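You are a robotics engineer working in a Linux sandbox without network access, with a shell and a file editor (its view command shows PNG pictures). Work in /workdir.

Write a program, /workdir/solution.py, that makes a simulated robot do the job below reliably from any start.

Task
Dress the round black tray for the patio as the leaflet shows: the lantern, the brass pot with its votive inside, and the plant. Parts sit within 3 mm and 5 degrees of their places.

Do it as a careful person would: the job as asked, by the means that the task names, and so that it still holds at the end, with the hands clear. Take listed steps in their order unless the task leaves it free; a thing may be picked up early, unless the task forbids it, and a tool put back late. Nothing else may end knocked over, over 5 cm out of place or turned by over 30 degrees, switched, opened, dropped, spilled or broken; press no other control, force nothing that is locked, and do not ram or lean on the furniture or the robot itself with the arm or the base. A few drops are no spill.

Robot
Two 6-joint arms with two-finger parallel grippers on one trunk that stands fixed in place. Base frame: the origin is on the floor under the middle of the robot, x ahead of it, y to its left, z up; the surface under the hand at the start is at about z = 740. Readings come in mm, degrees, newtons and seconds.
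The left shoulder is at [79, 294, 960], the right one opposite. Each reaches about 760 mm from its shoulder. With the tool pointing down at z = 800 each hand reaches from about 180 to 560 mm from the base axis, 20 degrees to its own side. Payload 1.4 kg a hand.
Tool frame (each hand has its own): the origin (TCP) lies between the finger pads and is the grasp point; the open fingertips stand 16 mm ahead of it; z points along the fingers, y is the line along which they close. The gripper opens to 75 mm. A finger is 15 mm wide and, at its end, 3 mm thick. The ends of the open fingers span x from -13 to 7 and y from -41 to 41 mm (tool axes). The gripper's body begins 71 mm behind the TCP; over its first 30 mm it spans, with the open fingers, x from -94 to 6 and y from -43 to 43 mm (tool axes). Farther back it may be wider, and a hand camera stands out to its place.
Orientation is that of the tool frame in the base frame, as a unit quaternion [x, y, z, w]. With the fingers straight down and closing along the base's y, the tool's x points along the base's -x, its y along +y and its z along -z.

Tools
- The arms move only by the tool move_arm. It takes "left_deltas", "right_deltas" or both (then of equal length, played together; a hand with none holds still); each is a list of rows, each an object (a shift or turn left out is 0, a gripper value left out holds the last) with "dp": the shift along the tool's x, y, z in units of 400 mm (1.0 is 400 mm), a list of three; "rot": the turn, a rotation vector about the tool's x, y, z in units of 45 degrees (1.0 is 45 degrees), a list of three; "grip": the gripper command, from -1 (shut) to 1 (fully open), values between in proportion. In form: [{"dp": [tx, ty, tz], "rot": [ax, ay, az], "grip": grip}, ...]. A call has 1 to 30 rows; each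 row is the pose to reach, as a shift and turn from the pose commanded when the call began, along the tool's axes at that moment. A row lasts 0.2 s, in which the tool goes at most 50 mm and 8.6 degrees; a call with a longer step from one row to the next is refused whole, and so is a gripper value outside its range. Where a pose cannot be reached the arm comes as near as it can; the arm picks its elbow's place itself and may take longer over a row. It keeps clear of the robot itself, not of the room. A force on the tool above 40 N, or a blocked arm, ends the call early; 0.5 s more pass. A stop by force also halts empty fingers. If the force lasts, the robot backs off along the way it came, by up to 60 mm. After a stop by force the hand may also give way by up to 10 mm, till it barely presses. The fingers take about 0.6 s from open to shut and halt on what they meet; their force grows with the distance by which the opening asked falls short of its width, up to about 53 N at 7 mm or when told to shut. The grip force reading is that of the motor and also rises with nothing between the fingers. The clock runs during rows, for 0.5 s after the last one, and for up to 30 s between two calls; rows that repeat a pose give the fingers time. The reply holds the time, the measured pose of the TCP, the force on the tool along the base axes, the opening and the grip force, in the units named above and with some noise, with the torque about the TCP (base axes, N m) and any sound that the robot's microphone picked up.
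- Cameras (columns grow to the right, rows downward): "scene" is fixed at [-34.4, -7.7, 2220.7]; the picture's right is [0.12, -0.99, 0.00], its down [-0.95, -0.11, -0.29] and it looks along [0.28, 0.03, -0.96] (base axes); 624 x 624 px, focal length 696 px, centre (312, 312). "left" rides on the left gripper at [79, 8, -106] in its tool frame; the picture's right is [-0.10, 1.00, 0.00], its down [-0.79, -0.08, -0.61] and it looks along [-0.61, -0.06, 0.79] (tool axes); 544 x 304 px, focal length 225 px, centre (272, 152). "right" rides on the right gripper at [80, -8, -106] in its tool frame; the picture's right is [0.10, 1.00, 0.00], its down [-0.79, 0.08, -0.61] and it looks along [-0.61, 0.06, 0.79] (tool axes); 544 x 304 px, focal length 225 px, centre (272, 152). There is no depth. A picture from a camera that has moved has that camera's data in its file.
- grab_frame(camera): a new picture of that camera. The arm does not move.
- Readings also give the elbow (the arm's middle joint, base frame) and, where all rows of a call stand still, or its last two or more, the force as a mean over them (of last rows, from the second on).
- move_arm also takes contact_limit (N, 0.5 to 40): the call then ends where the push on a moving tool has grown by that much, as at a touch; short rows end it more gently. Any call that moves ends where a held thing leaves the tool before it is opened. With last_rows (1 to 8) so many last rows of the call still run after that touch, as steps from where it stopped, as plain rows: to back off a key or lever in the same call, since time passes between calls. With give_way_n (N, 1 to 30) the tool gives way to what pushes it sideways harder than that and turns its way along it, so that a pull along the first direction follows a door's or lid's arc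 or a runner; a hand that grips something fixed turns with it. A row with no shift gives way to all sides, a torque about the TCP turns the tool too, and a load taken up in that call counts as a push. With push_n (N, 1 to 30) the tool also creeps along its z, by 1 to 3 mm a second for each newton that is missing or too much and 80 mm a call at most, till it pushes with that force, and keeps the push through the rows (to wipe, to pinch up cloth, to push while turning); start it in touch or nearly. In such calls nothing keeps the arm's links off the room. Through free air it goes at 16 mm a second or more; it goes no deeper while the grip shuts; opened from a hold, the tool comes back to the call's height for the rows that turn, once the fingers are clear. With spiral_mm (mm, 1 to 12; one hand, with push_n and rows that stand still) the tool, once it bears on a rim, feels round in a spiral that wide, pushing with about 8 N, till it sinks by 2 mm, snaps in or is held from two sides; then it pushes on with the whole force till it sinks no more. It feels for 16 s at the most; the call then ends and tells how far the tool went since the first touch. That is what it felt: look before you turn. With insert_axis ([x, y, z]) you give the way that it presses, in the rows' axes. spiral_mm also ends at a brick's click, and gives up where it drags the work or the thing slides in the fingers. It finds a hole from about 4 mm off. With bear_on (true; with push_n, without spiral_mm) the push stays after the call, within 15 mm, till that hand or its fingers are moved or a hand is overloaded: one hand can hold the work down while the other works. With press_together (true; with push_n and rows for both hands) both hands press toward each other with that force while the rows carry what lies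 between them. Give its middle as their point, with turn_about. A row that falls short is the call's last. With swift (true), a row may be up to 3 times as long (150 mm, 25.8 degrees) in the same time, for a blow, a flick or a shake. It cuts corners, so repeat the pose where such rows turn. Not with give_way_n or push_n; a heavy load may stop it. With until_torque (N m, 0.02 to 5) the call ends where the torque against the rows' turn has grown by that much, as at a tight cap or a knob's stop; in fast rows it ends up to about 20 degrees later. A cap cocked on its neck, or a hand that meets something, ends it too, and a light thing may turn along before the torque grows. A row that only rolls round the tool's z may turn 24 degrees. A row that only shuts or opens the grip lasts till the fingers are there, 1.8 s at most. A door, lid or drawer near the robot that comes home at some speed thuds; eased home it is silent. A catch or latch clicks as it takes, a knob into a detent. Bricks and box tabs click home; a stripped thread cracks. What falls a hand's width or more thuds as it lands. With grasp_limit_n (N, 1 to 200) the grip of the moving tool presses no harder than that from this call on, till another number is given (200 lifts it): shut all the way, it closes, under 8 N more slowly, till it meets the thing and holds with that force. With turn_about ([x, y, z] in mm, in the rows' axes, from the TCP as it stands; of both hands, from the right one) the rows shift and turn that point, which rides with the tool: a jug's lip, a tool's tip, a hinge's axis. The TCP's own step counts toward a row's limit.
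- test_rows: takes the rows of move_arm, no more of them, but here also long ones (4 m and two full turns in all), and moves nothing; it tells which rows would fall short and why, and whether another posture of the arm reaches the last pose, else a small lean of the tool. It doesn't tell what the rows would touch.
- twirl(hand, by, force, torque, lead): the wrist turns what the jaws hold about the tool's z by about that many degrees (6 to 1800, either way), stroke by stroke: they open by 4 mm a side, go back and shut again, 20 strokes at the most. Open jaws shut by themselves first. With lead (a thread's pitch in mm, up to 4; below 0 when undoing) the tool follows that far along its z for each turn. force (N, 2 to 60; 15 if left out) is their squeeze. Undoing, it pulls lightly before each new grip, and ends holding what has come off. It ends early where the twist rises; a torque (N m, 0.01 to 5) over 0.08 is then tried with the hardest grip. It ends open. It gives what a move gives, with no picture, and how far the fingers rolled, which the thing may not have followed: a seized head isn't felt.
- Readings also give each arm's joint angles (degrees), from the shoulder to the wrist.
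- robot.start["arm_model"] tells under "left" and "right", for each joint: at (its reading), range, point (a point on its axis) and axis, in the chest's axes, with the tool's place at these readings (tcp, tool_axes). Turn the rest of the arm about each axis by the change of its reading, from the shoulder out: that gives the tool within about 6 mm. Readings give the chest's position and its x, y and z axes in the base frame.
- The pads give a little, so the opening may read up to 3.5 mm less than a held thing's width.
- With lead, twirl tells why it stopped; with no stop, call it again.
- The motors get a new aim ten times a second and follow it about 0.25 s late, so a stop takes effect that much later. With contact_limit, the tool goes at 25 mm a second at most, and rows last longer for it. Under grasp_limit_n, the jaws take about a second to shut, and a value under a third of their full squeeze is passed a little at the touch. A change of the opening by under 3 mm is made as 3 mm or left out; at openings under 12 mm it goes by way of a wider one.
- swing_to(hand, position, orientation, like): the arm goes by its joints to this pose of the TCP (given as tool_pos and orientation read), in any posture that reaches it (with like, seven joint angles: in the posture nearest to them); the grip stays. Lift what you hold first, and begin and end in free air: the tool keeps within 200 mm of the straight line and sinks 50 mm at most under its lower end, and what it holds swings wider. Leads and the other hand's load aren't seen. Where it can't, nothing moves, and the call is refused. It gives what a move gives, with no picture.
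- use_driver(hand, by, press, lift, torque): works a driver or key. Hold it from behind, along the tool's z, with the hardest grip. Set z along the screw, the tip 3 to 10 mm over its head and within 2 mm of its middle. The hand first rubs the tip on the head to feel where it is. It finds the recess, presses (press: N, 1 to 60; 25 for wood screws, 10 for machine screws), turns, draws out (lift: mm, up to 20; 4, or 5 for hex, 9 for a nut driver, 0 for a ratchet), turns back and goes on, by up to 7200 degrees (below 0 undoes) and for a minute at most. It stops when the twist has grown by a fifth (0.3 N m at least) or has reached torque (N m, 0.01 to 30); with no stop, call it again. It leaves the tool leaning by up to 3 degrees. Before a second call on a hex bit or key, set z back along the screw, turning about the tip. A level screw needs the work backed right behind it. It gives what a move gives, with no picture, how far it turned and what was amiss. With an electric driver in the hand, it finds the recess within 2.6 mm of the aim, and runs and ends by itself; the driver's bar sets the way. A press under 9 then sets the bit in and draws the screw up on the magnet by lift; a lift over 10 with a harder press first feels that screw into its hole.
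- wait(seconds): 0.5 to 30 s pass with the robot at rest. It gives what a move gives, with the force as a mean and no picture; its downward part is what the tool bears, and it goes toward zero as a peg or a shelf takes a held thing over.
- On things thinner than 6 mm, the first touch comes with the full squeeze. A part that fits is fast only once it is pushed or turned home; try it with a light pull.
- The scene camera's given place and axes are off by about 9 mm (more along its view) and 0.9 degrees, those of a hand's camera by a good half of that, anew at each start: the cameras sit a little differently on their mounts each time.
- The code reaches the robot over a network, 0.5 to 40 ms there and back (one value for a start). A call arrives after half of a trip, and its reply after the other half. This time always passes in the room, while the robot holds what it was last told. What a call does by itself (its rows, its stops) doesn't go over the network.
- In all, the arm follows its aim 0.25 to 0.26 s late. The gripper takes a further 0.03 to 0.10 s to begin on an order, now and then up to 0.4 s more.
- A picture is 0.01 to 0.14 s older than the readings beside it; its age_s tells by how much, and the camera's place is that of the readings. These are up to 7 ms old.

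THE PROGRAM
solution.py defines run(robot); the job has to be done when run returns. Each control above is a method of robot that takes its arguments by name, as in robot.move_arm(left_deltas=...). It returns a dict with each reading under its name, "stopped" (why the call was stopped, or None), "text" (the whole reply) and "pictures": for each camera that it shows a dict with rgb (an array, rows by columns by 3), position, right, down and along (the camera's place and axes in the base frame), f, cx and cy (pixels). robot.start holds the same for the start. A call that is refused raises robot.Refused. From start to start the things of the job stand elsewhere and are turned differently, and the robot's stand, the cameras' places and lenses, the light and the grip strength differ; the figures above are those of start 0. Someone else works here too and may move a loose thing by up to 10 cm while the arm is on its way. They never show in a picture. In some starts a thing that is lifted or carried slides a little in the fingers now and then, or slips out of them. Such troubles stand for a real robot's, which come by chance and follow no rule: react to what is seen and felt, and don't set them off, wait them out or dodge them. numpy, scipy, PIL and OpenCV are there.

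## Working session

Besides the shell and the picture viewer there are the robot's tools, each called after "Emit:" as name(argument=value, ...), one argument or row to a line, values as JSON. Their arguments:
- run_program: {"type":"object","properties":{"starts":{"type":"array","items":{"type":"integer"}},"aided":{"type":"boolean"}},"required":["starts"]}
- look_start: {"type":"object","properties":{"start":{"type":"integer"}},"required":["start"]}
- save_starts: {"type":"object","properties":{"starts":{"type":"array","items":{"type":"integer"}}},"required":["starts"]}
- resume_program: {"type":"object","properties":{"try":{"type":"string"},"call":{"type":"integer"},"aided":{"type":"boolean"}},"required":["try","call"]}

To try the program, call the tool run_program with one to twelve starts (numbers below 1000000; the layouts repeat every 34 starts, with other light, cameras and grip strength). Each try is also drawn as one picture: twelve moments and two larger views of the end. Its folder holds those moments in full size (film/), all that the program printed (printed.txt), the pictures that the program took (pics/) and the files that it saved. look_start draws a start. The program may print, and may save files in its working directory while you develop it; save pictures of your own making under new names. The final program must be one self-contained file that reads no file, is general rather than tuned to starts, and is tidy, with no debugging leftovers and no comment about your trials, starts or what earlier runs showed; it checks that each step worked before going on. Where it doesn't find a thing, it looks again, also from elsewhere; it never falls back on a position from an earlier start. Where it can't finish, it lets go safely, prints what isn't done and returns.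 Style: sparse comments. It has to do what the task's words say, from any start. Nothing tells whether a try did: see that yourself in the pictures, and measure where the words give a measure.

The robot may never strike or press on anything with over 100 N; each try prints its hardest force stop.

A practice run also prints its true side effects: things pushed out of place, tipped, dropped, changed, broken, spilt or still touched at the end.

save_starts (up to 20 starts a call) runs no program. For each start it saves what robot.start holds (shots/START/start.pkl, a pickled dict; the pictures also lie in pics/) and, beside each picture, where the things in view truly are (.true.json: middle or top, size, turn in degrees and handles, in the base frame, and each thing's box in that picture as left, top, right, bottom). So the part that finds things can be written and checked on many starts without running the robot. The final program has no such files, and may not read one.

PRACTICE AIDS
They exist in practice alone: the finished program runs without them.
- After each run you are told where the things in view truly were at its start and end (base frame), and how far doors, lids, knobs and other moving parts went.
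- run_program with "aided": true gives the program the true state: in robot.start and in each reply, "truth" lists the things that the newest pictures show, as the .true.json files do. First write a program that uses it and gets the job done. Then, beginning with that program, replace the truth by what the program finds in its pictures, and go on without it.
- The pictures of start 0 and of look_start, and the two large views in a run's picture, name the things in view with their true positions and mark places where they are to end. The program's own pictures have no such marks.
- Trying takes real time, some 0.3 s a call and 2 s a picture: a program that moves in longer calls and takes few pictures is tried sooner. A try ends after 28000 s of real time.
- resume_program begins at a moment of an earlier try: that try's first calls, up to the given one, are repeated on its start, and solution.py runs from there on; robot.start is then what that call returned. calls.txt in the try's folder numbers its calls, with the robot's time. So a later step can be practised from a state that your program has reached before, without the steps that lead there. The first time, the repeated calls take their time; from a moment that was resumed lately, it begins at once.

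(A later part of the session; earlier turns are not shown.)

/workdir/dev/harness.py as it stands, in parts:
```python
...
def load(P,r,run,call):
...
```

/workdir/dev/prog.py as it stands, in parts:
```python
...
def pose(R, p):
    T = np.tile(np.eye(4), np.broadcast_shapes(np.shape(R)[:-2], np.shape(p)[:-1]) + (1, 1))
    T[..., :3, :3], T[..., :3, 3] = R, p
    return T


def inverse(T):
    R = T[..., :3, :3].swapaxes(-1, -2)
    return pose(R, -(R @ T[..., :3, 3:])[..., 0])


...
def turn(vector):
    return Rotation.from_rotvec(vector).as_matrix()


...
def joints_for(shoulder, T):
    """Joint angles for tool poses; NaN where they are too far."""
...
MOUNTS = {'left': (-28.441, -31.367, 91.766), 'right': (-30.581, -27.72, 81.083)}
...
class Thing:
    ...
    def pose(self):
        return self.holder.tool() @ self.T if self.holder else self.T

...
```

```bash
cd /workdir && sed -n '/def rearr/,$p' src/g_hands.py | head -5; sed -n 345,470p src/g_hands.py; sed -n '/def loose_sprigs/,/def fit_sprig(/p' src/i_job.py; sed -n '/def clearance/,/def route/p' src/f_plan.py
```

```text
    def rearrangement(self, arm, thing):
        """The cost, hold and grasp of the best way to stand a part up, or to lay a thing out better, or at least nearer."""
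        beds, costs = self.beds(arm, thing)
        upright = (shift(*self.free_spots(arm, thing)[:24].T)[:, None] @ AROUND[::2]).reshape(-1, 4, 4)
        best = np.inf, None, None
    def sink(self, arm):
        """Lowers the held thing straight down, as far as there is room."""
        tools = shift(z=-np.arange(0, 240, 1.5)) @ arm.tool()
        q = arm.solve(tools)
        free = within(q, -RAD) & (self.clearance(arm, np.nan_to_num(q)) > -1)
        arm.glide(tools[max(free.argmin() - 1, 0)], touching=True)

    def free_spots(self, arm, thing, avoid=None):
        """Places on the table where a part has room to stand, the best first."""
        x, y = grid(np.arange(-60, 260, 40.), arm.side * np.arange(230, 480, 40.))
        spots = self.tray.spot() + np.c_[x, y, 0 * x]
        room = np.min([shape.distance(carry(inverse(T), spots + [0, 0, 10])) for shape, T in self.solids([thing])], 0) - thing.shape.radius
        worth = np.minimum(room, 70) - .05 * norm(spots - thing.spot(), axis=1)
        if avoid:
            worth += .3 * np.minimum(norm(spots - avoid.spot(), axis=1), 300)
        order = np.argsort(-worth)
        return spots[order[room[order] > 12]]

    def set_aside(self, arm, avoid=None):
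        """Stands the held part on a free stretch of the table. False if the arm cannot."""
        for spot in self.free_spots(arm, arm.held, avoid):
            seat = Seat(self.tray, spot - self.tray.spot(), leeway=10)
            if self.seat_cost(arm, arm.held, seat, inverse(arm.held.T))[1].min() < 9 + min(self.setbacks, 3):
                tool = self.approaches(arm, seat)[0]
                self.go(arm, arm.solve(self.aim(arm, tool, spot + [0, 0, 25])))
                self.check_load(arm, .5, 1)
                arm.glide(self.aim(arm, tool, spot - [0, 0, 2]), touching=True)
                thing = arm.held
                self.let_go(arm)
                self.rest(thing, self.tray, seat.spot, 100.)
                self.look(arm, thing)
                return True
        return False

    def beds(self, arm, thing):
        """Free places on the table to lay a thing, those from which it is easily set upright first, and their costs."""
        x, y, heading = grid(np.arange(-120, 200, 40.), arm.side * np.arange(210, 460, 40.), np.arange(0, 360, 20) * RAD)
        beds = shift(*(self.tray.spot() + np.c_[x, y, 0 * x]).T) @ spin(Z, heading) @ thing.shape.on_side
        skin = carry(beds, thing.shape.skin)
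        room = np.min([shape.distance(carry(inverse(T), skin)).min(1) for shape, T in self.solids([thing])], 0)
        beds, room = beds[room > 15], room[room > 15]
        grasp = HOLDS['sprig'].grasps[1][0] if thing in self.sprigs else TURNING.get(thing.name, [HOLDS[thing.name]])[0].grasps[2][0]
        cost = np.minimum(self.stand_cost(arm, beds @ grasp, 60, OPEN, thing), 10) + 3 * np.maximum(1 - room / 50, 0)
        return beds[np.argsort(cost)], np.sort(cost)

    def laying(self, arm, thing, hold, grasp, beds, costs, limit):
        """The cost and tool pose of the best way to lay a thing down with this grasp, or to let it go just over the table."""
        tools = (beds[:, None] @ AROUND[::2] @ grasp).reshape(-1, 4, 4)
        extra = costs.repeat(len(AROUND) // 2) + 4 * tools[:, Z, Y] ** 2
        for lift in 0, 10:
            cost = self.stand_cost(arm, shift(z=lift) @ tools, hold.depth + 20, hold.width + 14, thing, extra=extra + lift / 3, limit=limit)
            if np.isfinite(cost).any():
                return cost.min(), shift(z=lift) @ tools[cost.argmin()]
        return np.inf, None

    def rearrangement(self, arm, thing):
        """The cost, hold and grasp of the best way to stand a part up, or to lay a thing out better, or at least nearer."""
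        beds, costs = self.beds(arm, thing)
        upright = (shift(*self.free_spots(arm, thing)[:24].T)[:, None] @ AROUND[::2]).reshape(-1, 4, 4)
        best = np.inf, None, None
        for hold in TURNING.get(thing.name, [HOLDS[thing.name]]):
            for grasp, dislike in hold.grasps:
                if dislike > best[0]:
                    continue
                taking = self.take_cost(arm, thing, hold, grasp, best[0] - dislike) + dislike
                left = best[0] - taking.min() if np.isfinite(taking).any() else 0
                if left > 0:
                    putting = min(self.laying(arm, thing, hold, grasp, beds[:60], costs[:60], min(left, 12))[0], 12)
                    if thing not in self.sprigs:
                        putting = self.stand_cost(arm, upright @ grasp, 40, hold.opening, thing, limit=8).min(initial=putting + 8)
                    if putting < left:
                        best = taking.min() + putting, hold, AROUND[taking.argmin()] @ grasp
        return best

    def lay_down(self, arm):
        """Lays the held thing on a free stretch of the table."""
        thing, grasp = arm.held, inverse(arm.held.T)
        grasp = spin(Z, -np.arctan2(-grasp[X, Y], grasp[Y, Y])) @ grasp
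        beds, costs = self.beds(arm, thing)
        tool = self.laying(arm, thing, arm.hold, grasp, beds[:400], costs[:400], np.inf)[1]
        if tool is None:
            raise Trouble(f'there is no free place for the {thing.name}')
        swings = arm.hold is BY_STEM  # the leaves may sink, and must not catch on anything
        self.go(arm, arm.solve(shift(z=25) @ tool), level=TABLE + 150 * swings)
        self.check_load(arm, 1, 2)
        self.sink(arm)
        self.let_go(arm)
        thing.loosen((8, 8, 3), (2, 2, 3))
        self.look(arm, thing)

    def put_down(self, arm, avoid=None):
        if self.headroom(arm.held) > 10:
            arm.glide(shift(z=self.headroom(arm.held)) @ arm.tool(), 3., touching=True)
        if arm.held not in self.sprigs and self.set_aside(arm, avoid):
            return
        if arm.held.name not in TURNING:
            raise Trouble(f'there is no free place for the {arm.held.name}')
        self.lay_down(arm)

    def loose_sprigs(self):
        return [sprig for sprig in self.sprigs if sprig not in self.placed]

    def spot_sprigs(self):
        """Finds the loose sprigs anew, also behind the leaflet and, after setbacks, on the tray."""
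        arm, jitter = self.right, 12 * min(self.setbacks, 4)
        for either in self.arms:
            self.rise(either)
        self.park(self.left)
        views = []
        for spot, slant, distance, bearing in ((100, -200), 50, 300, -100), ((70, -230), 35, 260, -135):
            x, y = (self.leaflet.T @ [*spot, 0, 1])[:2] + self.random.normal(size=2) * jitter / 2
            views += self.survey(arm, [(x, y, slant)], distance + 20, 900, bearing * RAD)
        spots = np.array(SPRIG_SWEEP + ((0, -60, 15), (-60, -200, 10)) * (self.setbacks > 1), float)
        spots[:, :2] += self.tray.spot()[:2] + self.random.normal(size=(len(spots), 2)) * jitter
        views += self.survey(arm, spots, 335, 920)
        if self.block.T is None or self.block.missed > 1:
            self.find(self.block, views)
        self.find_sprigs(views, self.loose_sprigs())

    def nearest_arm(self, spot):
        return min(self.arms, key=lambda arm: norm((arm.shoulder - spot) * [0, 1, 0] + [0, 30, 0]))

    def rise(self, arm):
        """Lifts a hand straight up, above all that may stand where it is not expected."""
        height = TABLE + 200 - arm.tool()[Z, 3]
        if height > 0:
            self.go(arm, self.raised(arm, arm.q, height))

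    def end_views(self, thing):
        """Pictures of a lying part from above and from both its ends, which tell its top from its bottom."""
        x, y, _ = thing.middle()
        arm, heading = self.nearest_arm(thing.spot()), np.arctan2(thing.T[Y, Z], thing.T[X, Z])
        self.park(self.other(arm))
        return [view for slant, end in ((45, 0), (45, np.pi), (10, 0))
                for view in self.survey(arm, [(x, y, slant)], 170 + thing.shape.height, TABLE + 60, heading + end, [thing, self.tray])]

    def search(self, thing):
        """Looks for a lost part: around where it last was, then over the whole table."""
        last, thing.T = None if thing.T is None else thing.spot(), None
        seat = self.seats.get(thing.name)

        def spotted(views, near=None):
            if seat and seat.depth and seat.host in self.placed and self.find(thing, views, seat.spot()[Z] + 2, seat.spot(), 30, lean=3):
                return True
            levels = (TABLE, near), (TABLE + FLOOR, self.tray.spot())
            if any(self.find(thing, views, *level) for level in levels):
                return True
            for z, around in levels if thing.shape.on_side is not None else ():
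                if self.find(thing, views, z, around, lying=True):
                    middle = thing.middle()
                    return self.find(thing, self.end_views(thing) + views[-2:], z, middle, lying=True)
            return len(views) > 4 and self.find(thing, views, TABLE + 9, near, lean=8)

        for arm in self.arms:
            self.rise(arm)
        if last is not None:
            arm, views = self.nearest_arm(last), []
            self.park(self.other(arm))
            for dx, dy in (0, 0), (70, 70), (-70, -70), (70, -70), (-70, 70):
                views += self.survey(arm, [(last[X] + dx, last[Y] + dy, 5)], 330, 940)
                if len(views) > 1 and spotted(views, last):
                    return
        views = []
        for arm in self.arms:
            views += self.sweep(arm, 30) + self.survey(arm, [(*self.tray.spot()[:2], 10)])
        if not spotted(views):
            raise Trouble(f'the {thing.name} was not found')

    def inspect(self, thing, distance=210, times=None):
        """Looks at a thing from close by, and finds a part again if it has gone."""
        is_sprig = thing in self.sprigs
        wanted = times or 1 + is_sprig
        for slant in 15, 32, 5, 40, 22:
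            if thing.T is None or thing.missed > 1:
                if is_sprig:
                    break
                self.search(thing)
            spot = thing.middle() + UP * thing.shape.height / 2 * thing.T[Z, Z] * (not is_sprig)
            arm = self.nearest_arm(spot)
            self.park(self.other(arm))
            self.view_from(arm, spot, distance, slant, through=[thing, *self.sprigs])
            missed = thing.missed
            if self.sighted(self.look(arm, thing), thing):
                thing.missed, wanted = 0, wanted - 1
            else:
                thing.missed = max(thing.missed, missed + 1)
            if not wanted:
                return
        raise Trouble(f'the {thing.name} cannot be made out')

    def put_aside(self, thing, avoid):
        self.inspect(thing)
        _, arm, grasp = self.choose(thing, None, self.arms)
        if not arm:
            raise Trouble(f'the {thing.name} is out of reach')
        self.take(arm, thing, HOLDS[thing.name], grasp)
        self.put_down(arm, avoid)

    def stand_up(self, thing):
        """Sets a part that has fallen over upright, after turning it on the table if need be."""
        for _ in range(3):
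            if thing.tilt() < 45 * RAD:
                return
            (_, hold, grasp), arm = min(((self.rearrangement(arm, thing), arm) for arm in self.arms), key=lambda option: option[0][0])
            dbg('stand up', thing.name, arm.name, _, hold and np.arccos(-grasp[2, 2]) / RAD)
            if not hold:
                self.make_room(thing, lambda: any(self.rearrangement(arm, thing)[1] for arm in self.arms))
            else:
                self.take(arm, thing, hold, grasp)
                self.put_down(arm)
            self.inspect(thing)
        raise Trouble(f'the {thing.name} lies on its side')

    def make_room(self, thing, works):
        """Moves a neighbour without which taking a thing works, or else the thing itself, to a free place."""
        loose = [other for other in self.known() if other.name in self.seats and other not in self.placed]
        for other in sorted(loose, key=lambda other: norm(other.spot() - thing.spot()) or np.inf):
            if other is not thing:
                T, other.T = other.T, None
                helps, other.T = norm(T[:3, 3] - thing.spot()) < 300 and works(), T
            if (other is thing or helps) and self.choose(other, None, self.arms)[1]:
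                return self.put_aside(other, thing)
        raise Trouble(f'the {thing.name} is out of reach')

    def sits(self, arm, thing, seat):
        """Whether a part that has been let go shows in its place."""
        self.rest(thing, seat.host, seat.spot, 1. if seat.depth else 100.)
        views = [self.look(arm, seat.host, thing)]
        for slant in (0, 20):
            self.view_from(arm, thing.spot() + [0, 0, thing.shape.height], 300 - 50 * bool(seat.depth), slant, row=85, through=self.known())
            views.append(self.look(arm, seat.host, thing))
            if self.sighted(views[-1], thing):
                break
        seat.miss(thing)  # dbg
        off = thing.spot() - seat.target()
        twist = wrap(np.arctan2(thing.T[Y, X], thing.T[X, X]), np.pi / 2) if thing is self.planter else 0
        return (any(self.sighted(view, thing) for view in views) and norm(off[:2]) < seat.leeway + .3 + .2 * self.setbacks
                and abs(off[Z]) < 2.5 and max(thing.tilt(), abs(twist)) < 2.5 * RAD)

    def fit_part(self, name):
        thing, seat = self.parts[name], self.seats[name]
        if seat.host.missed and not self.covered(seat.host):
            self.inspect(seat.host, 210 + seat.host.shape.radius)
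        self.inspect(thing)
        self.stand_up(thing)
        if not self.choose(thing, seat, self.arms)[1]:
            self.make_room(thing, lambda: self.choose(thing, seat, self.arms)[1])
            self.inspect(thing)
        _, arm, grasp = self.choose(thing, seat, self.arms)
        if not arm:
            raise Trouble(f'the {name} is out of reach')
        self.take(arm, thing, HOLDS[name], grasp)
        try:
            self.lower(arm, seat)
        finally:
            self.park(self.other(arm))
        self.let_go(arm)
        if not self.sits(arm, thing, seat):
            raise Trouble(f'the {name} is not in its place')
        self.placed[thing] = seat
        dbg('placed', name, [(other.name, round(norm((other.spot() - seat.root.spot())[:2]), 1)) for other in self.stack(seat)])

    def strayed(self, thing, limit=2.8):
        """Whether a part that has been placed is no longer where the plan has it."""
        if thing.T is None:
            return True
        off = thing.spot() - self.placed[thing].root.spot()
        return thing not in self.sprigs and (norm(off[:2]) > limit or thing.tilt() > 4 * RAD)

    def undo_strays(self):
        """Frees the first part that has strayed of what stands over it, so that it is set anew."""
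        planted = len(self.loose_sprigs()) < len(self.sprigs)
        for lowest, seat in self.placed.items():
            if lowest in self.sprigs or lowest is self.planter and planted or not self.redos_left:
                continue
            if lowest.missed > 2 and not self.covered(lowest):
                self.persist(self.inspect, lowest, 260)
            if self.strayed(lowest, 2.3 if self.redos_left > 2 else 2.8):
                dbg('UNSTACK', lowest.name)
                self.redos_left -= 1
                stack = self.stack(seat)
                for thing in stack[:stack.index(lowest):-1]:
                    del self.placed[thing]
                    self.persist(self.put_aside, thing, lowest)
                del self.placed[lowest]
                return

    def ready_sprig(self, arm, seat):
        """A sprig that lies well for planting. If none does, one is laid out anew.

        Those that stand in the block come last: pulling at them may jolt others off it.
        """
        for turns_left in (2, 1, 0):
            if any(sprig.T is None or sprig.missed for sprig in self.loose_sprigs()):
                self.spot_sprigs()
            loose = [sprig for sprig in self.loose_sprigs() if sprig.T is not None]
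            if not loose:
                raise Trouble('no more sprigs were found')
            for sprig in filter(seat.holds, loose):
                return sprig
            loose = [sprig for sprig in loose if sprig.tilt() > 8 * RAD or self.setbacks > 3] or loose
            cost, sprig = min(((self.choose(sprig, seat, [arm])[0], sprig) for sprig in loose), key=lambda option: option[0])
            if cost < 15 - 4 * turns_left + self.setbacks or not turns_left:
                break
            better, other = min(((self.rearrangement(arm, sprig)[0], sprig) for sprig in loose), key=lambda option: option[0])
            if not np.isfinite(better) or better > cost + 4:
                break
            self.inspect(other)
            _, hold, grasp = self.rearrangement(arm, other)
            dbg('rearrange', better, hold and hold.width, hold is ASKEW)
            if hold:
                self.take(arm, other, hold, grasp)
                self.lay_down(arm)
                self.inspect(other, times=1)
        return sprig

    def fit_sprig(self, seat):
    def clearance(self, arm, q, opening=None, ignore=(), floor=TABLE, alone=False):
        """The least distance to anything, for each row of joint readings. alone: as if it had no load and no partner."""
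        centres, radii, T = arm.balls(q, arm.width if opening is None else opening)
        big = radii >= 15
        as_read = carry(shift(z=-797) @ chain(arm.shoulder, q)[0], hand_dots(OPEN))
        guard = 4 * (GUARD.distance(as_read) - np.maximum(radii[9:], 6.5) - 6).min(-1)
        if arm.held and not alone:
            skin = carry(T @ arm.held.T, arm.held.shape.skin)
            centres, radii = np.concatenate([centres, skin], -2), np.r_[radii, np.zeros(skin.shape[-2])]
            big = np.r_[big, np.arange(skin.shape[-2]) % 9 == 0]
        room = (centres[..., Z] - radii).min(-1) - floor
        room = np.where(room > 0, room * (1 + 2 * alone), room)
        for shape, there in self.solids([arm.held, *ignore]):
            room = np.minimum(room, (shape.distance(carry(inverse(there), centres)) - radii).min(-1) + shape.give)
        post = POST.distance(centres[..., 8:, :] - arm.shoulder + [0, 0, 70]) - radii[8:]
        own = norm(centres[..., 8:, :][..., big[8:], None, :] - centres[..., None, :4, :], axis=-1) - radii[8:][big[8:], None] - 38
        room = np.min([room, guard, post.min(-1), own.min((-1, -2))], 0)
        if alone:
            return room
        theirs, sizes, _ = self.other(arm).balls(self.other(arm).q, self.other(arm).width)
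        keep = (sizes >= 15) | (np.arange(len(sizes)) % 6 == 0)
        few = big | (np.arange(len(radii)) % 6 == 0)
        apart = norm(centres[..., few, None, :] - theirs[keep], axis=-1) - radii[few, None] - sizes[keep] - 20
        return np.minimum(room, apart.min((-1, -2)))

    @staticmethod
    def leg(arm, a, b):
        """Joint readings from a to b: straight and without tipping the hand, if the arm can."""
        ends = arm.links(np.array([a, b]))[0]
        f = np.linspace(0, 1, int(max(norm(ends[1, :3, 3] - ends[0, :3, 3]) / 14, abs(b - a).max() / (4 * RAD))) + 3)[:, None]
        plain = a + f * (b - a)
        R = arm.links(plain)[0][:, :3, :3]
        up = (R @ unit(ends[0, 2, :3] * (1 - f) + ends[1, 2, :3] * f)[..., None])[..., 0]
        level = arm.solve(pose(turn(np.cross(up, [0, 0, 1])) @ R, ends[0, :3, 3] * (1 - f) + ends[1, :3, 3] * f))
        level[[0, -1]] = a, b
        smooth = within(level[1:-1], -RAD).all() and abs(np.diff(level, axis=0)).max() < 12 * RAD
        return level if smooth else plain

    @staticmethod
    def raised(arm, q, height):
        """Readings that put the tool this much higher, as straight above as the arm can."""
        T = arm.links(q)[0]
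        inward = unit((arm.shoulder - T[:3, 3]) * [1, 1, 0])
        for back in (0, 15, 40):
            higher = arm.solve(shift(*inward * back + [0, 0, height]) @ T)
            if within(higher):
                return higher
        return np.clip(q - [0, height / 450, 0, 0, 0, 0], LOW, HIGH)

    def route(self, arm, goal, opening, level, margin=14.):
```

```bash
cd /workdir && sed -n '586,627p' runs/047_start456/calls.txt | tr '\n' ';'; echo; OMP_NUM_THREADS=1 python - <<'E'
import sys,json,glob;sys.path.insert(0,'dev')
import prog as P,numpy as np
np.set_printoptions(precision=1,suppress=True)
print(P.LOW/P.RAD,P.HIGH/P.RAD,P.STRETCHED/P.RAD,P.MOUNTS)
mount=P.pose(P.turn(np.array(P.MOUNTS['right'])*P.RAD),np.array([80,-8,-106.]))
for n in (588,590,592,594,596,607,609,611,614,620,652,654,656,661,695,697,699,701,703,708,710):
    j=json.load(open(f'runs/047_start456/pics/{n}_right.json'))
    C=P.pose(np.array([j['right'],j['down'],j['along']]).T,np.array(j['position']));T=C@P.inverse(mount)
    print(n,T[:3,3],'z',T[:3,2]*10,'y',T[:3,1]*10,P.joints_for(np.array([60.,-300,960]),T)/P.RAD)
E
sed -n '/def strain/,/def clearance/p' src/f_plan.py; grep -n -A8 '^def within' src/*.py; sed -n '/^\[580\]/,/^\[603\]/p' runs/048_start456/log.txt | grep -v ' | ' | cut -c1-200
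```

```text
586 1025.1 s move_arm;587 1025.1 s grab_frame;588 1027.5 s move_arm;589 1027.6 s grab_frame;590 1030.2 s move_arm;591 1030.2 s grab_frame;592 1034.1 s move_arm;593 1034.1 s grab_frame;594 1036.2 s move_arm;595 1036.2 s grab_frame;596 1046.7 s move_arm;597 1046.7 s grab_frame;598 1048.4 s move_arm;599 1048.4 s grab_frame;600 1053.0 s move_arm;601 1053.0 s grab_frame;602 1055.4 s move_arm;603 1055.4 s grab_frame;604 1059.0 s move_arm;605 1059.0 s grab_frame;606 1060.8 s move_arm;607 1062.6 s move_arm;608 1063.7 s move_arm;609 1064.8 s move_arm;610 1064.8 s grab_frame;611 1066.6 s move_arm;612 1069.8 s move_arm;613 1075.1 s move_arm;614 1075.1 s grab_frame;615 1076.9 s move_arm;616 1076.9 s grab_frame;617 1079.3 s move_arm;618 1082.3 s move_arm;619 1082.3 s grab_frame;620 1085.0 s move_arm;621 1085.0 s grab_frame;622 1088.0 s move_arm;623 1088.1 s grab_frame;624 1090.3 s move_arm;625 1090.4 s grab_frame;626 1093.6 s move_arm;627 1093.6 s grab_frame;
[-130.   -84.     7.   -85.5  -85.5 -115. ] [130.  114.  171.   85.5  85.5 115. ] 29.000000000000004 {'left': (-28.441, -31.367, 91.766), 'right': (-30.581, -27.72, 81.083)}
588 [ 696.6 -280.2  834.9] z [ 5.7  3.7 -7.3] y [-7.9  4.8 -3.8] [ -0.7  63.4  49.   29.9  22.2 -59.7]
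590 [ 702.8 -284.3  815.4] z [ 5.7  3.7 -7.3] y [-7.9  4.8 -3.8] [ -1.1  67.   46.5  28.8  22.4 -59.9]
592 [ 715.3 -289.8  785. ] z [ 5.8  3.7 -7.3] y [-7.9  4.8 -3.8] [ -1.6  74.2  39.2  28.5  22.7 -60.2]
594 [ 714.6 -289.7  784.8] z [ 5.8  3.7 -7.2] y [-7.9  4.8 -3.9] [ -1.7  73.6  40.7  27.4  22.8 -60.3]
596 [ 710.5 -289.9  781.6] z [ 5.7  3.7 -7.4] y [-8.   4.8 -3.7] [ -1.7  73.8  40.4  28.8  22.8 -60.4]
607 [ 708.9 -181.7  831.8] z [ 5.9  5.5 -6. ] y [-8.1  4.6 -3.7] [  5.9  64.7  52.7  15.6  29.  -51.5]
609 [ 721.2 -191.7  819.5] z [ 6.   5.5 -5.8] y [-8.   4.7 -3.9] [  4.8  68.4  49.2  14.2  29.9 -52.2]
611 [ 728.7 -195.2  785.1] z [ 5.9  5.5 -5.8] y [-8.   4.6 -3.8] [  4.3  75.4  42.8  14.5  30.4 -52.8]
614 [ 728.8 -194.6  785.6] z [ 5.9  5.5 -5.8] y [-8.   4.6 -3.8] [  4.4  75.3  42.8  14.5  30.4 -52.5]
620 [ 738.5 -194.8  803.8] z [ 6.2  5.5 -5.6] y [-7.8  4.6 -4.1] [  4.3  75.1  40.6  14.5  30.2 -52.8]
652 [ 745.3 -314.4  835.1] z [ 7.5  3.9 -5.3] y [-6.2  6.9 -3.8] [ -5.2  68.8  47.5  10.3  26.9 -45.2]
654 [ 754.5 -319.9  822.5] z [ 7.7  3.9 -5.1] y [-6.1  6.9 -3.9] [ -5.7  72.6  43.8   8.7  27.6 -45.3]
656 [ 758.2 -328.7  785.2] z [ 7.6  3.9 -5.3] y [-6.2  6.9 -3.8] [ -6.5  80.1  36.2  10.3  28.2 -46. ]
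661 [ 767.  -327.   804.9] z [ 7.7  4.  -4.9] y [-6.1  6.8 -4.1] [ -6.4  80.1  33.5  10.7  28.9 -46.1]
695 [ 749.5 -199.4  837.5] z [ 7.8  3.8 -5. ] y [-5.9  7.1 -3.8] [  6.4  68.5  49.7   3.3  16.7 -36.1]
697 [ 756.3 -203.5  818.1] z [ 7.8  3.9 -5. ] y [-6.   7.  -3.9] [  5.8  72.6  46.4   2.5  17.7 -37.4]
699 [ 763.9 -215.1  786.2] z [ 7.7  3.9 -5. ] y [-6.   7.  -3.9] [  4.6  79.4  39.6   3.   18.8 -38. ]
701 [ 765.  -212.2  788.5] z [ 7.8  3.8 -4.9] y [-5.9  7.  -3.9] [  5.   79.2  39.9   2.3  18.2 -37.7]
703 [ 760.9 -211.8  784.1] z [ 7.7  3.8 -5.1] y [-6.   7.  -3.9] [  5.1  79.   40.3   3.4  18.  -38. ]
708 [ 765.9 -212.1  795.2] z [ 7.8  3.8 -4.9] y [-5.9  7.  -4. ] [  5.   78.8  39.1   3.6  18.2 -38.1]
710 [ 698.6 -240.7  804.8] z [ 7.8  3.8 -4.9] y [-5.9  7.  -4. ] [  2.4  58.2  79.4 -16.1  20.5 -39.4]
    def strain(q):
        """A cost for postures near the joints' limits or with the arm stretched out."""
        spare = np.minimum(q - LOW, HIGH - q)
        spare[..., 2] = np.minimum(spare[..., 2], q[..., 2] - STRETCHED)
        return (np.maximum(1 - spare / (22 * RAD), 0) ** 2).sum(-1) + .15 * (q[..., 4:] ** 2).sum(-1)

    def viewpoints(self, arm, probes, distance, slant=15., bearing=None, twist=None, row=62, lowest=0., through=()):
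        """Readings at which these points show well above the fingers, at about this distance and slant; best first."""
        spot = probes.mean(0)
        home = np.arctan2(*(arm.shoulder - spot)[1::-1])
        d, tilt, around, roll = grid(distance * np.array([.85, 1, 1.2, 1.5]), np.arange(0, 80, 9) * RAD,
                                     np.arange(0, 360, 20) * RAD, np.array([0, -30, 30, -60, 60, -90, 90, -125, 125, 180]) * RAD)
        aimed = shift(*spot) @ spin(Z, home + around + np.pi) @ spin(Y, np.pi - tilt) @ shift(z=-d) @ spin(Z, roll + np.pi / 2)
        tools = aimed @ spin(X, np.arctan2(row - CENTRE[1], FOCAL)) @ inverse(arm.lens())
        q = arm.solve(tools)
        cost = abs(tilt / RAD - slant) / 14 + 3.5 * abs(np.log(d / distance)) + self.strain(q) + .4 * norm(q - arm.q, axis=1)
        if bearing is not None:
            cost += 3 * np.sin(tilt) * abs(wrap(home + around - bearing))
        if twist is not None:
            cost += 3 * abs(q[:, 5] - twist)
        order = np.argsort(cost)
        order = order[within(q[order], 2 * RAD) & (tools[order, Z, 3] > lowest)]
        centres, radii, _ = self.other(arm).balls(self.other(arm).q, self.other(arm).width)
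        for first in range(0, len(order), 60):
            batch = order[first:first + 60]
            for k in batch[self.clearance(arm, q[batch], OPEN) > 18]:
                eye = aimed[k, :3, 3]
                ray = np.linspace(probes, eye, 25).reshape(-1, 3)
                if (norm(ray[:, None] - centres, axis=2) > radii + 6).all() and not self.hidden(probes, eye, through, 12., 1.):
                    yield q[k]

    def view_from(self, arm, spot, distance, slant=15., **wishes):
        """Moves the camera to where it sees a spot."""
        self.go_to_any(arm, self.viewpoints(arm, spot + circle(18, 0, np.arange(4) * np.pi / 2), distance, slant, **wishes))

    def go_to_any(self, arm, goals):
        for goal in itertools.islice(goals, 6):
            try:
                return self.go(arm, goal, None if arm.held else OPEN)
            except Trouble as trouble:
                dbg('no way', trouble)
        raise Trouble(f'the {arm.name} camera finds no place to look from')
src/a_geom.py:153:def within(q, spare=0.):
src/a_geom.py-154-    return ((q > LOW + spare) & (q < HIGH - spare) & (q[..., 2:3] > STRETCHED + spare)).all(-1)
src/a_geom.py-155-
src/a_geom.py-156-
src/a_geom.py-157-def load_lever(points, axes, spot):
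src/a_geom.py-158-    """Torque at each joint (N m) from one kilogram at this spot."""
src/a_geom.py-159-    return (np.cross(spot[..., None, :] - points, [0, 0, -9.8e-3]) * axes).sum(-1)
src/a_geom.py-160-
src/a_geom.py-161-
[580] look 249 right sprg:19/100 leat:31/97
[580] leafy [0.93 0.77 0.   0.  ]
[580] rearrange 7.49 37 True
    [580] go right 4 [ 719.81 -191.24  819.62] [  4.6   70.33  41.46  21.07  29.9  -39.9 ]
    [582] play r 36 q [  4.62  71.1   41.    21.6   29.9  -40.1 ] err [ 0.02  0.77 -0.46  0.52  0.01 -0.2 ] way [ 1  1  1 -1  1 -1]
[583] look 250 right leat:69/80 slee:15/33
[583] leafy [0.93 0.85 0.13 0.67]
    [584] play r 6 q [  4.24  73.6   41.2   19.2   30.09 -40.3 ] err [-0.22  0.26  0.94  0.14 -0.08 -0.08] way [-1  1  1 -1  1 -1]
[585] look 251 right leat:57/88 slee:18/17
[585] leafy [0.93 0.93 0.14 0.91]
    [586] play r 10 q [  3.8   79.41  34.67  17.16  30.39 -40.61] err [ 0.13  0.3  -1.32 -0.34 -0.04 -0.03] way [-1  1 -1 -1  1 -1]
[587] look 252 right leat:53/83
[587] leafy [0.93 0.93 0.61 0.93]
[587] at grasp [ 7.63  1.9   6.7   0.11 -1.62  0.14]
    [588] play r 6 q [  3.71  78.81  36.01  17.2   30.3  -40.6 ] err [ 0.04  0.   -0.14 -0.36 -0.05 -0.01] way [-1 -1  1 -1  0  0]
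[589] look 253 right leat:51/86
[589] leafy [0.93 0.88 0.46 0.93]
[589] at grasp [ 4.34  0.67  4.4   0.07 -0.86  0.04]
    [590] play r 5 q [  3.81  78.79  35.82  17.42  30.31 -40.6 ] err [ 0.14 -0.03 -0.33 -0.1   0.03 -0.02] way [ 0 -1  1 -1  0  0]
[591] look 254 right leat:52/92
[591] leafy [0.93 0.93 0.55 0.93]
[591] at grasp [ 4.47  0.61  5.31  0.08 -0.87  0.03]
    [592] play r 5 q [  3.79  78.39  36.8   16.91  30.3  -40.5 ] err [ 0.04 -0.44  0.66 -0.57  0.06  0.06] way [ 0 -1  1 -1  0  0]
[593] look 255 right leat:51/90
[593] leafy [0.93 0.87 0.44 0.93]
[593] at grasp [ 3.58  0.66  4.44  0.07 -0.8   0.05]
[597] gripped sprig 26.8
[598] look 256 right leat:74/81
    [599] play r 13 q [  3.81  75.51  27.38  22.96  30.79 -40.71] err [ 0.01 -0.97 -3.28  1.67  0.06 -0.01] way [ 0 -1 -1  1  0  0]
[600] look 257 right leat:89/12
[600] lifted sprig 26.8 [25.27  2.57 10.04  4.04  2.77  7.31]
    [600] go right 3 [ 557.94 -368.51  812.11] [  3.83  51.9   74.35  42.71 -51.    81.81]
[602] CUT right stopped in row 15 (right hand): the held thing left the tool; the commanded pose is now the measured one []
[602] TROUBLE Trouble('the right arm was stopped')
    [604] play r 12 q [  3.74  45.7   54.47  68.67 -51.19  82.01] err [ 0.02  0.01 -0.42  0.25  0.02  0.04] way [ 0  1 -1  1  0  0]
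    [604] go right 1 [ 659.61 -197.45  902.69] [ 13.52  50.42  56.34  39.39   2.44 -86.41]
    [606] play r 34 q [ 13.72  50.18  56.9   39.31   2.4  -85.8 ] err [ 0.2  -0.24  0.56 -0.09 -0.04  0.61] way [ 1 -1  1 -1  1 -1]
[607] look 258 right leat:64/80 tray:17/94
    [607] go right 1 [ 631.76 -231.03  915.64] [ 10.71  40.8   70.29  35.07   2.75 -87.03]
    [608] play r 7 q [ 10.61  40.63  70.66  34.69   3.   -87.3 ] err [-0.1  -0.17  0.37 -0.38  0.25 -0.28] way [-1 -1  1 -1  1 -1]
[609] look 259 right leat:63/84 tray:33/94
    [609] go right 1 [ 610.3  -371.49  969.03] [ -0.22  41.3   57.06  49.41 -10.3  -64.53]
    [610] play r 11 q [ -0.16  41.14  57.41  48.89 -10.41 -64.8 ] err [ 0.06 -0.16  0.35 -0.52 -0.11 -0.27] way [-1  1 -1  1 -1  1]
[611] look 260 right tray:15/93 blok:20/100 plar:18/78
    [611] go right 1 [ 556.94 -438.34  933.64] [ -3.92  48.52  53.17  63.55 -24.15 -66.27]
    [612] play r 7 q [ -3.96  49.07  52.58  63.2  -24.1  -66.4 ] err [-0.04  0.55 -0.59 -0.35  0.05 -0.13] way [-1  1 -1  1 -1 -1]
[613] look 261 right sprg:42/2 blok:147/100
    [613] go right 1 [ 497.96 -275.26  945.05] [ 11.08  35.69  66.36  69.17  -7.65 -54.41]
    [614] play r 9 q [ 11.31  35.89  66.09  69.89  -7.7  -54.2 ] err [ 0.23  0.2  -0.28  0.72 -0.05  0.21] way [ 1 -1  1  1  1  1]
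[615] look 262 right tray:96/98 leat:18/94 plar:22/86 potd:15/67
    [615] go right 1 [ 389.94 -376.12  947.83] [ -1.61  21.06  89.53  69.98 -12.28 -47.41]
    [616] play r 9 q [ -1.74  20.96  89.79  70.22 -12.43 -47.4 ] err [-0.14 -0.1   0.26  0.25 -0.15  0.  ] way [-1 -1  1  1 -1  1]
[617] look 263 right tray:49/98 blok:142/100 sprg:30/3
    [617] go right 1 [ 327.04 -474.32  945.48] [-17.67  18.55  96.52  70.46 -18.62 -59.13]
    [618] play r 8 q [-17.8   18.52  96.33  70.21 -18.59 -59.2 ] err [-0.13 -0.03 -0.19 -0.25  0.03 -0.07] way [-1 -1  1 -1 -1 -1]
[619] look 264 right blok:83/99
[619] sprig [ 573.5  -560.53  763.  ] [-0.34  0.94  0.  ] 1.07
[619] choose sprig None inf pitch None
    [619] go right 1 [ 567.46 -504.52  841.52] [-12.03  59.05  53.41  51.19 -20.53 -67.88]
    [620] play r 13 q [-12.16  58.95  53.58  50.81 -20.5  -67.9 ] err [-0.13 -0.09  0.18 -0.39  0.03 -0.02] way [ 1  1 -1 -1  1 -1]
[621] look 265 right sprg:38/97 blok:75/100
    [621] go right 1 [ 560.58 -530.92  853.52] [-21.72  52.89  57.4   43.27  -2.39 -35.92]
    [622] play r 12 q [-21.62  52.95  57.49  43.42  -2.51 -35.9 ] err [ 0.09  0.06  0.09  0.15 -0.12  0.02] way [-1 -1  1 -1  1  1]
[623] look 266 right sprg:38/100 blok:15/100 leat:14/50
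[623] rearrange 7.21 37 False
    [623] go right 1 [ 571.72 -518.54  825.97] [-15.27  58.91  55.48  41.79 -38.58  46.03]
    [624] play r 18 q [-15.36  59.4   54.49  42.19 -38.61  46.  ] err [-0.09  0.49 -0.99  0.4  -0.03 -0.03] way [ 1  1 -1  1 -1  1]
[625] look 267 right sprg:14/79
[625] leafy [0.93 0.85 0.13 0.11]
    [626] play r 9 q [-15.78  59.93  59.4   37.38 -37.99  45.21] err [-0.17  0.22 -0.03 -0.11  0.07 -0.25] way [-1  1  1 -1  1 -1]
[627] look 268 right 
[627] leafy [0.84 0.8  0.25 0.42]
    [628] play r 13 q [-16.03  61.7   64.39  30.09 -37.81  44.6 ] err [ 0.28  0.1  -0.29  0.12  0.05 -0.33] way [-1  1  1 -1  1 -1]
[629] look 269 right 
[629] leafy [0.77 0.67 0.3  0.73]
[629] at grasp [-0.35  2.67 -2.08  0.06  0.31  0.46]
[632] gripped sprig 35.2
[633] look 270 right 
    [634] play r 12 q [-15.74  58.16  63.19  34.41 -37.89  44.7 ] err [ 0.04 -0.11 -0.27  0.02  0.02 -0.13] way [ 0 -1 -1  1  0  0]
[635] look 271 right 
[635] lifted sprig 35.2 [-2.64 -1.53  0.75  0.12 -0.05  0.5 ]
    [635] go right 3 [ 572.55 -340.1   789.26] [-13.55  65.7   49.57  65.47  42.08 -94.13]
    [638] play r 63 q [-13.58  65.53  49.82  65.7   41.9  -94.2 ] err [-0.03 -0.17  0.25  0.23 -0.18 -0.07] way [ 1  1  1 -1 -1 -1]
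[639] look 272 right blok:52/85 tray:17/76
    [640] play r 12 q [-13.62  67.73  51.11  62.39  41.99 -94.1 ] err [-0.15 -0.47  0.36  0.47  0.11 -0.1 ] way [ 0  1  1 -1  0  0]
    [642] play r 13 q [-13.63  64.83  45.2   71.07  41.99 -94.1 ] err [-0.    0.33 -1.2   0.75  0.    0.05] way [ 0 -1 -1  1  0  0]
[643] look 273 right blok:51/35 tray:46/91 leat:52/92 slee:17/18
    [643] go right 1 [ 567.29 -268.4   854.32] [  9.34  55.99  50.57  62.87  -4.45 -53.09]
    [644] play r 17 q [  9.31  56.02  50.22  63.01  -4.19 -53.  ] err [-0.03  0.03 -0.36  0.14  0.26  0.09] way [ 1  1 -1  1 -1  1]
[645] look 274 right sprg:36/100 tray:20/95 leat:23/91 plar:38/92
[645] choose sprig right 4.91 pitch 48.0
    [645] go right 1 [ 563.85 -267.26  854.39] [  9.54  54.88  52.79  61.94  -4.63 -52.97]
    [646] play r 5 q [  9.52  54.59  53.29  61.7   -4.49 -53.  ] err [-0.02 -0.29  0.51 -0.25  0.13 -0.03] way [ 1 -1  1 -1 -1  0]
[647] look 275 right sprg:38/89 tray:20/100 leat:22/100 plar:40/88
    [647] go right 1 [ 561.38 -303.04  864.4 ] [ -1.98  47.28  63.02  51.54  13.52 -33.34]
    [648] play r 10 q [ -1.91  47.31  62.86  51.75  13.59 -33.21] err [ 0.07  0.03 -0.16  0.21  0.07  0.13] way [-1 -1  1 -1  1  1]
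[649] look 276 right sprg:32/97 tray:59/92 leat:30/93 plar:45/69 lane:21/95 slee:24/42
[649] choose sprig right 5.2 pitch 48.0
    [649] go right 1 [ 560.8  -313.12  827.09] [-18.48  57.31  70.42  47.15  41.75  79.2 ]
    [650] play r 22 q [-18.33  57.43  69.9   47.59  41.48  79.1 ] err [ 0.15  0.12 -0.51  0.44 -0.27 -0.1 ] way [-1  1  1 -1  1  1]
[651] look 277 right sprg:40/100 blok:35/94
    [652] play r 8 q [-18.71  59.9   70.71  44.51  41.7   78.9 ] err [ 0.15  0.09 -0.26  0.74 -0.12 -0.18] way [-1  1  1 -1  1 -1]
[653] look 278 right sprg:44/100 blok:23/100
    [654] play r 14 q [-18.54  65.99  66.79  40.5   41.59  79.8 ] err [-0.08  0.11 -1.12  0.14  0.07  0.3 ] way [ 0  1 -1 -1 -1  1]
[655] look 279 right sprg:52/100 blok:30/100
[655] at grasp [ 4.32 -1.8   2.33  0.33 -0.44 -0.35]
    [656] play r 5 q [-18.27  64.91  68.92  39.21  41.01  79.4 ] err [-0.11 -0.2   0.08 -0.29  0.13 -0.25] way [ 1 -1  1 -1 -1 -1]
[657] look 280 right sprg:52/88 blok:23/39
[657] at grasp [ 0.24  1.37  0.8  -0.04 -0.79  0.2 ]
[660] gripped sprig 35.8
[661] look 281 right sprg:52/77 blok:44/57
    [662] play r 12 q [-18.22  61.06  69.19  42.81  41.01  79.5 ] err [-0.2   0.26 -0.65  0.32  0.01 -0.32] way [ 0 -1 -1  1  0  0]
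[663] moved along -8 52 0.56 52 0.88 [ 0.29 -2.29  3.61 -1.87  0.1   0.02]
[663] look 282 right sprg:52/88 blok:52/100
[663] lifted sprig 35.8 [ 2.26 -0.   -0.61  0.58  1.19  0.29]
    [663] go right 2 [ 391.32 -114.91  945.32] [ 25.82  -8.37 131.38   5.15  12.01  -7.86]
    [665] play r 58 q [ 25.71  -8.5  131.31   5.41  12.    -7.4 ] err [-0.11 -0.13 -0.07  0.26 -0.    0.46] way [ 1 -1  1 -1  1 -1]
[666] look 283 right plar:95/80 sprg:48/48 leat:43/100 potd:63/46 slee:29/76
    [666] go left 1 [371.32 -16.01 953.5 ] [-32.56  17.44  99.94  30.81 -25.72 -52.94]
    [667] play l 29 q [-32.48  17.5  100.1   30.4  -25.9  -52.9 ] err [ 0.08  0.05  0.15 -0.41 -0.18  0.04] way [-1  1 -1 -1 -1  1]
[668] look 284 left plar:167/92 sprg:34/97 tray:51/98 potd:77/96 land:54/76 leat:25/100 lane:46/100 slee:33/64 blok:71/99
[668] over sprig [-3.23 -3.96 64.57] 1.35
    [668] go left 1 [342.32 -31.62 953.37] [-40.98   6.74 114.27  19.67  -9.6  -77.7 ]
    [669] play l 10 q [-41.     6.88 113.9   20.01  -9.6  -77.4 ] err [-0.01  0.13 -0.37  0.34 -0.    0.3 ] way [-1 -1  1 -1  1 -1]
[670] look 285 left plar:162/91 sprg:34/100 tray:64/98 potd:120/88 land:74/95 pott:21/24 lane:22/95 slee:40/42
[670] over sprig [-3.65 -3.86 64.69] 1.47
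    [670] go left 1 [371.15 -16.08 952.83] [-32.56  17.44  99.94  30.81 -25.72 -52.94]
    [671] play l 10 q [-32.63  17.69  99.59  31.09 -25.81 -53.  ] err [-0.07  0.25 -0.35  0.29 -0.09 -0.07] way [ 1  1 -1  1 -1  1]
[672] look 286 left plar:163/94 sprg:34/94 tray:50/100 potd:77/95 land:50/68 leat:24/100 lane:46/100 slee:31/68 blok:73/99
[672] over sprig [-3.67 -3.75 65.26] 1.4
[672] turned 1.09
    [673] play r 8 q [ 25.54  -8.7  136.4   -0.8   12.42  -8.  ] err [ 0.02  0.03  0.18 -0.14 -0.05  0.17] way [-1  1  1 -1  1 -1]
[674] look 287 left plar:160/94 sprg:32/78 tray:49/100 potd:77/97 land:49/63 leat:25/100 lane:46/100 slee:32/56 blok:38/100
[674] over sprig [-5.35 -3.59 49.68] 0.26
[674] turned 0.82
    [675] play r 5 q [ 26.02  -6.47 135.57  -2.03  11.7   -7.8 ] err [-0.11 -0.31  0.04  0.14 -0.17 -0.09] way [ 1  1 -1 -1 -1  1]
[676] look 288 left plar:162/95 sprg:32/94 tray:49/100 potd:76/97 land:49/63 leat:25/100 lane:46/100 slee:32/66 blok:35/100
[676] over sprig [ 0.46 -2.   45.46] 0.34
[676] turned 1.16
    [677] play r 5 q [ 26.09  -6.02 136.77  -3.91  12.    -7.6 ] err [-0.03 -0.2   0.07 -0.1  -0.21 -0.1 ] way [ 1  1  1 -1  1  1]
[678] look 289 left plar:161/93 sprg:30/83 tray:49/100 potd:75/100 land:49/76 leat:25/100 lane:46/100 slee:32/56 blok:24/100
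[678] over sprig [ 0.72 -1.26 40.89] 0.31
[678] turned 1.43
    [679] play r 5 q [ 25.9   -5.99 137.2   -4.71  12.9   -7.4 ] err [-0.17 -0.06  0.22 -0.44  0.49  0.05] way [ 0  1  1 -1  1  1]
[680] look 290 left plar:157/92 sprg:30/80 tray:48/100 potd:75/100 land:48/77 leat:25/100 lane:46/100 slee:32/47 blok:24/100
[680] over sprig [-1.04  1.96 40.15] 0.34
[680] turned 1.86
    [681] play r 5 q [ 25.66  -6.13 137.59  -5.2   12.53  -7.49] err [-0.1   0.12  0.15 -0.24  0.42 -0.05] way [-1 -1  1 -1 -1  0]
[682] look 291 left plar:156/94 sprg:30/80 tray:48/100 potd:75/99 land:48/69 leat:25/100 lane:46/98 slee:32/53 blok:24/100
[682] over sprig [-0.78  2.04 39.11] 0.45
[682] turned 1.57
    [683] play r 5 q [ 25.69  -6.01 136.81  -3.89  12.2   -7.5 ] err [ 0.04  0.14 -0.17  0.31  0.21  0.06] way [ 0  0 -1  1 -1  0]
[684] look 292 left plar:156/96 sprg:30/87 tray:48/100 potd:75/96 land:48/73 leat:25/100 lane:46/96 slee:32/53 blok:26/100
[684] over sprig [-1.12  0.43 39.97] 0.38
[684] turned 1.73
    [685] play r 8 q [ 25.9   -4.02 139.31  -8.59  11.9   -7.4 ] err [ 0.2   0.17 -0.19  0.25 -0.1   0.1 ] way [ 0  1  1 -1 -1  0]
[686] look 293 left plar:151/90 sprg:20/55 tray:48/100 potd:75/99 land:48/73 leat:25/100 lane:46/100 slee:31/61 blok:15/100
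[686] over sprig [-0.4  -0.99 24.34] 0.54
[686] turned 2.02
    [687] play r 6 q [ 25.87  -2.57 141.83 -13.19  12.28  -7.4 ] err [-0.09 -0.06  0.42 -0.44  0.09 -0.02] way [ 0  1  1 -1  1  0]
[688] look 294 left plar:141/91 tray:48/98 potd:75/99 land:49/76 leat:25/100 lane:46/100 slee:31/65
[688] over sprig [-0.36 -0.94 11.91] 0.13
    [689] play r 7 q [ 24.74  -1.53 147.24 -23.08  14.13  -6.99] err [-0.28 -0.05 -0.03 -0.2   0.71  0.07] way [-1  1  1 -1  1  1]
[689] release 50
    [691] play r 12 q [ 23.5  -12.51 146.42  -7.48  13.9   -9.  ] err [-0.03  0.1   0.11 -0.16 -0.01  0.03] way [-1 -1 -1  1 -1 -1]
[693] look 295 right plar:176/71 tray:35/97 leat:41/100 potd:91/57 pott:43/58 slee:28/61
    [694] play r 5 q [ 24.72  -9.87 144.6   -8.41  12.9   -8.4 ] err [ 0.04 -0.04  0.13 -0.1  -0.15 -0.05] way [ 1  1 -1 -1 -1  1]
[695] look 296 right plar:174/76 tray:29/83 leat:42/90 potd:93/56 pott:46/52 slee:29/62
[695] nudge -3.5 [-2.58 -0.58 -0.65]
    [696] play r 5 q [ 25.02  -9.92 144.2   -7.89  13.11  -8.3 ] err [ 0.13 -0.49  0.07  0.18  0.11 -0.02] way [ 1  0 -1  1  0  1]
[697] look 297 right plar:179/77 tray:25/92 leat:42/95 potd:93/63 pott:45/58 slee:29/66
[697] nudge -1.1 [-1.55  0.99  0.86]
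    [698] play r 5 q [ 24.58  -8.99 143.73  -8.28  13.39  -8.4 ] err [ 0.05  0.05 -0.22  0.28  0.1  -0.07] way [-1  1 -1 -1  1  0]
[699] look 298 right plar:183/76 tray:27/93 leat:42/95 potd:93/59 pott:46/57 slee:29/69
[699] nudge -0.2 [ 0.78  0.08 -0.32]
    [701] play r 8 q [ 23.01 -15.64 144.79  -2.32  14.69  -9.6 ] err [-0.04  0.04  0.02 -0.04  0.19 -0.05] way [-1 -1  1  1  1 -1]
[702] look 299 left plar:135/91 tray:46/100 potd:75/97 land:50/72 leat:25/100 lane:47/100 slee:33/64
    [702] go left 1 [ 138.74  522.92 1034.5 ] [72. -5. 95. 80.  0.  0.]
    [703] play l 29 q [72.38 -5.15 95.08 80.03 -0.01  0.6 ] err [ 0.38 -0.15  0.08  0.03 -0.01  0.6 ] way [ 1  1 -1  1  1  1]
[703] leafy [0.93 0.63 0.27 0.32]
[703] placed sprig
    [703] go right 2 [ 137.73 -514.77 1036.01] [-72.  -5.  95.  80.   0.   0.]
    [705] play r 31 q [-71.62  -4.81  94.88  79.79  -0.42   0.4 ] err [ 0.38  0.19 -0.12 -0.21 -0.42  0.4 ] way [-1  1 -1  1 -1  1]
    [705] go left 1 [ 377.15   10.54 1005.09] [-57.36  22.45  78.63  66.94  23.11  83.06]
    [707] play l 46 q [-57.48  22.01  78.8   66.89  23.2   82.9 ] err [-0.12 -0.45  0.17 -0.05  0.09 -0.16] way [-1  1 -1 -1  1  1]
[708] look 300 left tray:147/95 land:106/83 potd:72/94 lane:32/97 slee:21/43 plar:71/99 blok:51/100
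    [708] go left 1 [ 138.87  522.26 1035.33] [72. -5. 95. 80.  0.  0.]
    [710] play l 46 q [71.98 -4.93 94.31 80.23  0.19  0.1 ] err [-0.02  0.07 -0.69  0.23  0.19  0.1 ] way [ 1 -1  1  1 -1 -1]
    [710] go right 1 [420.59 -45.65 993.68] [19.55 28.54 75.36 68.34 30.67 90.85]
    [711] play r 26 q [19.44 28.43 75.53 68.31 30.6  90.8 ] err [-0.12 -0.11  0.17 -0.03 -0.07 -0.06] way [ 1  1 -1  1  1  1]
[712] look 301 right tray:110/94 land:185/89 potd:77/95 leat:41/100 plar:34/91 lane:37/92 slee:35/51
[712] leafy [0.89 0.89 0.26 0.84]
[712] leafy [0.8  0.82 0.34 0.8 ]
[712] leafy [0.75 0.86 0.48 0.8 ]
[712] leafy [0.   0.92 0.05 0.89]
[712] leafy [0.6  0.79 0.37 0.75]
[712] review [('planter', 1.6, 0), ('pot', 0.5, 0), ('lantern base', 0.5, 0), ('votive', 0.2, 0), ('candle', 0.6, 0), ('sleeve', 0.7, 0), ('pot lid', 1.1, 0), ('lantern lid', 0.3, 0), ('sprig', 0.2, 0
    [712] go right 1 [ 137.32 -515.31 1035.73] [-72.  -5.  95.  80.   0.   0.]
    [713] play r 27 q [-71.73  -4.77  94.43  80.2    0.28   0.29] err [ 0.27  0.23 -0.57  0.2   0.28  0.29] way [-1  1 -1 -1  1 -1]
[713] END cpu 115.87 calls 713
```

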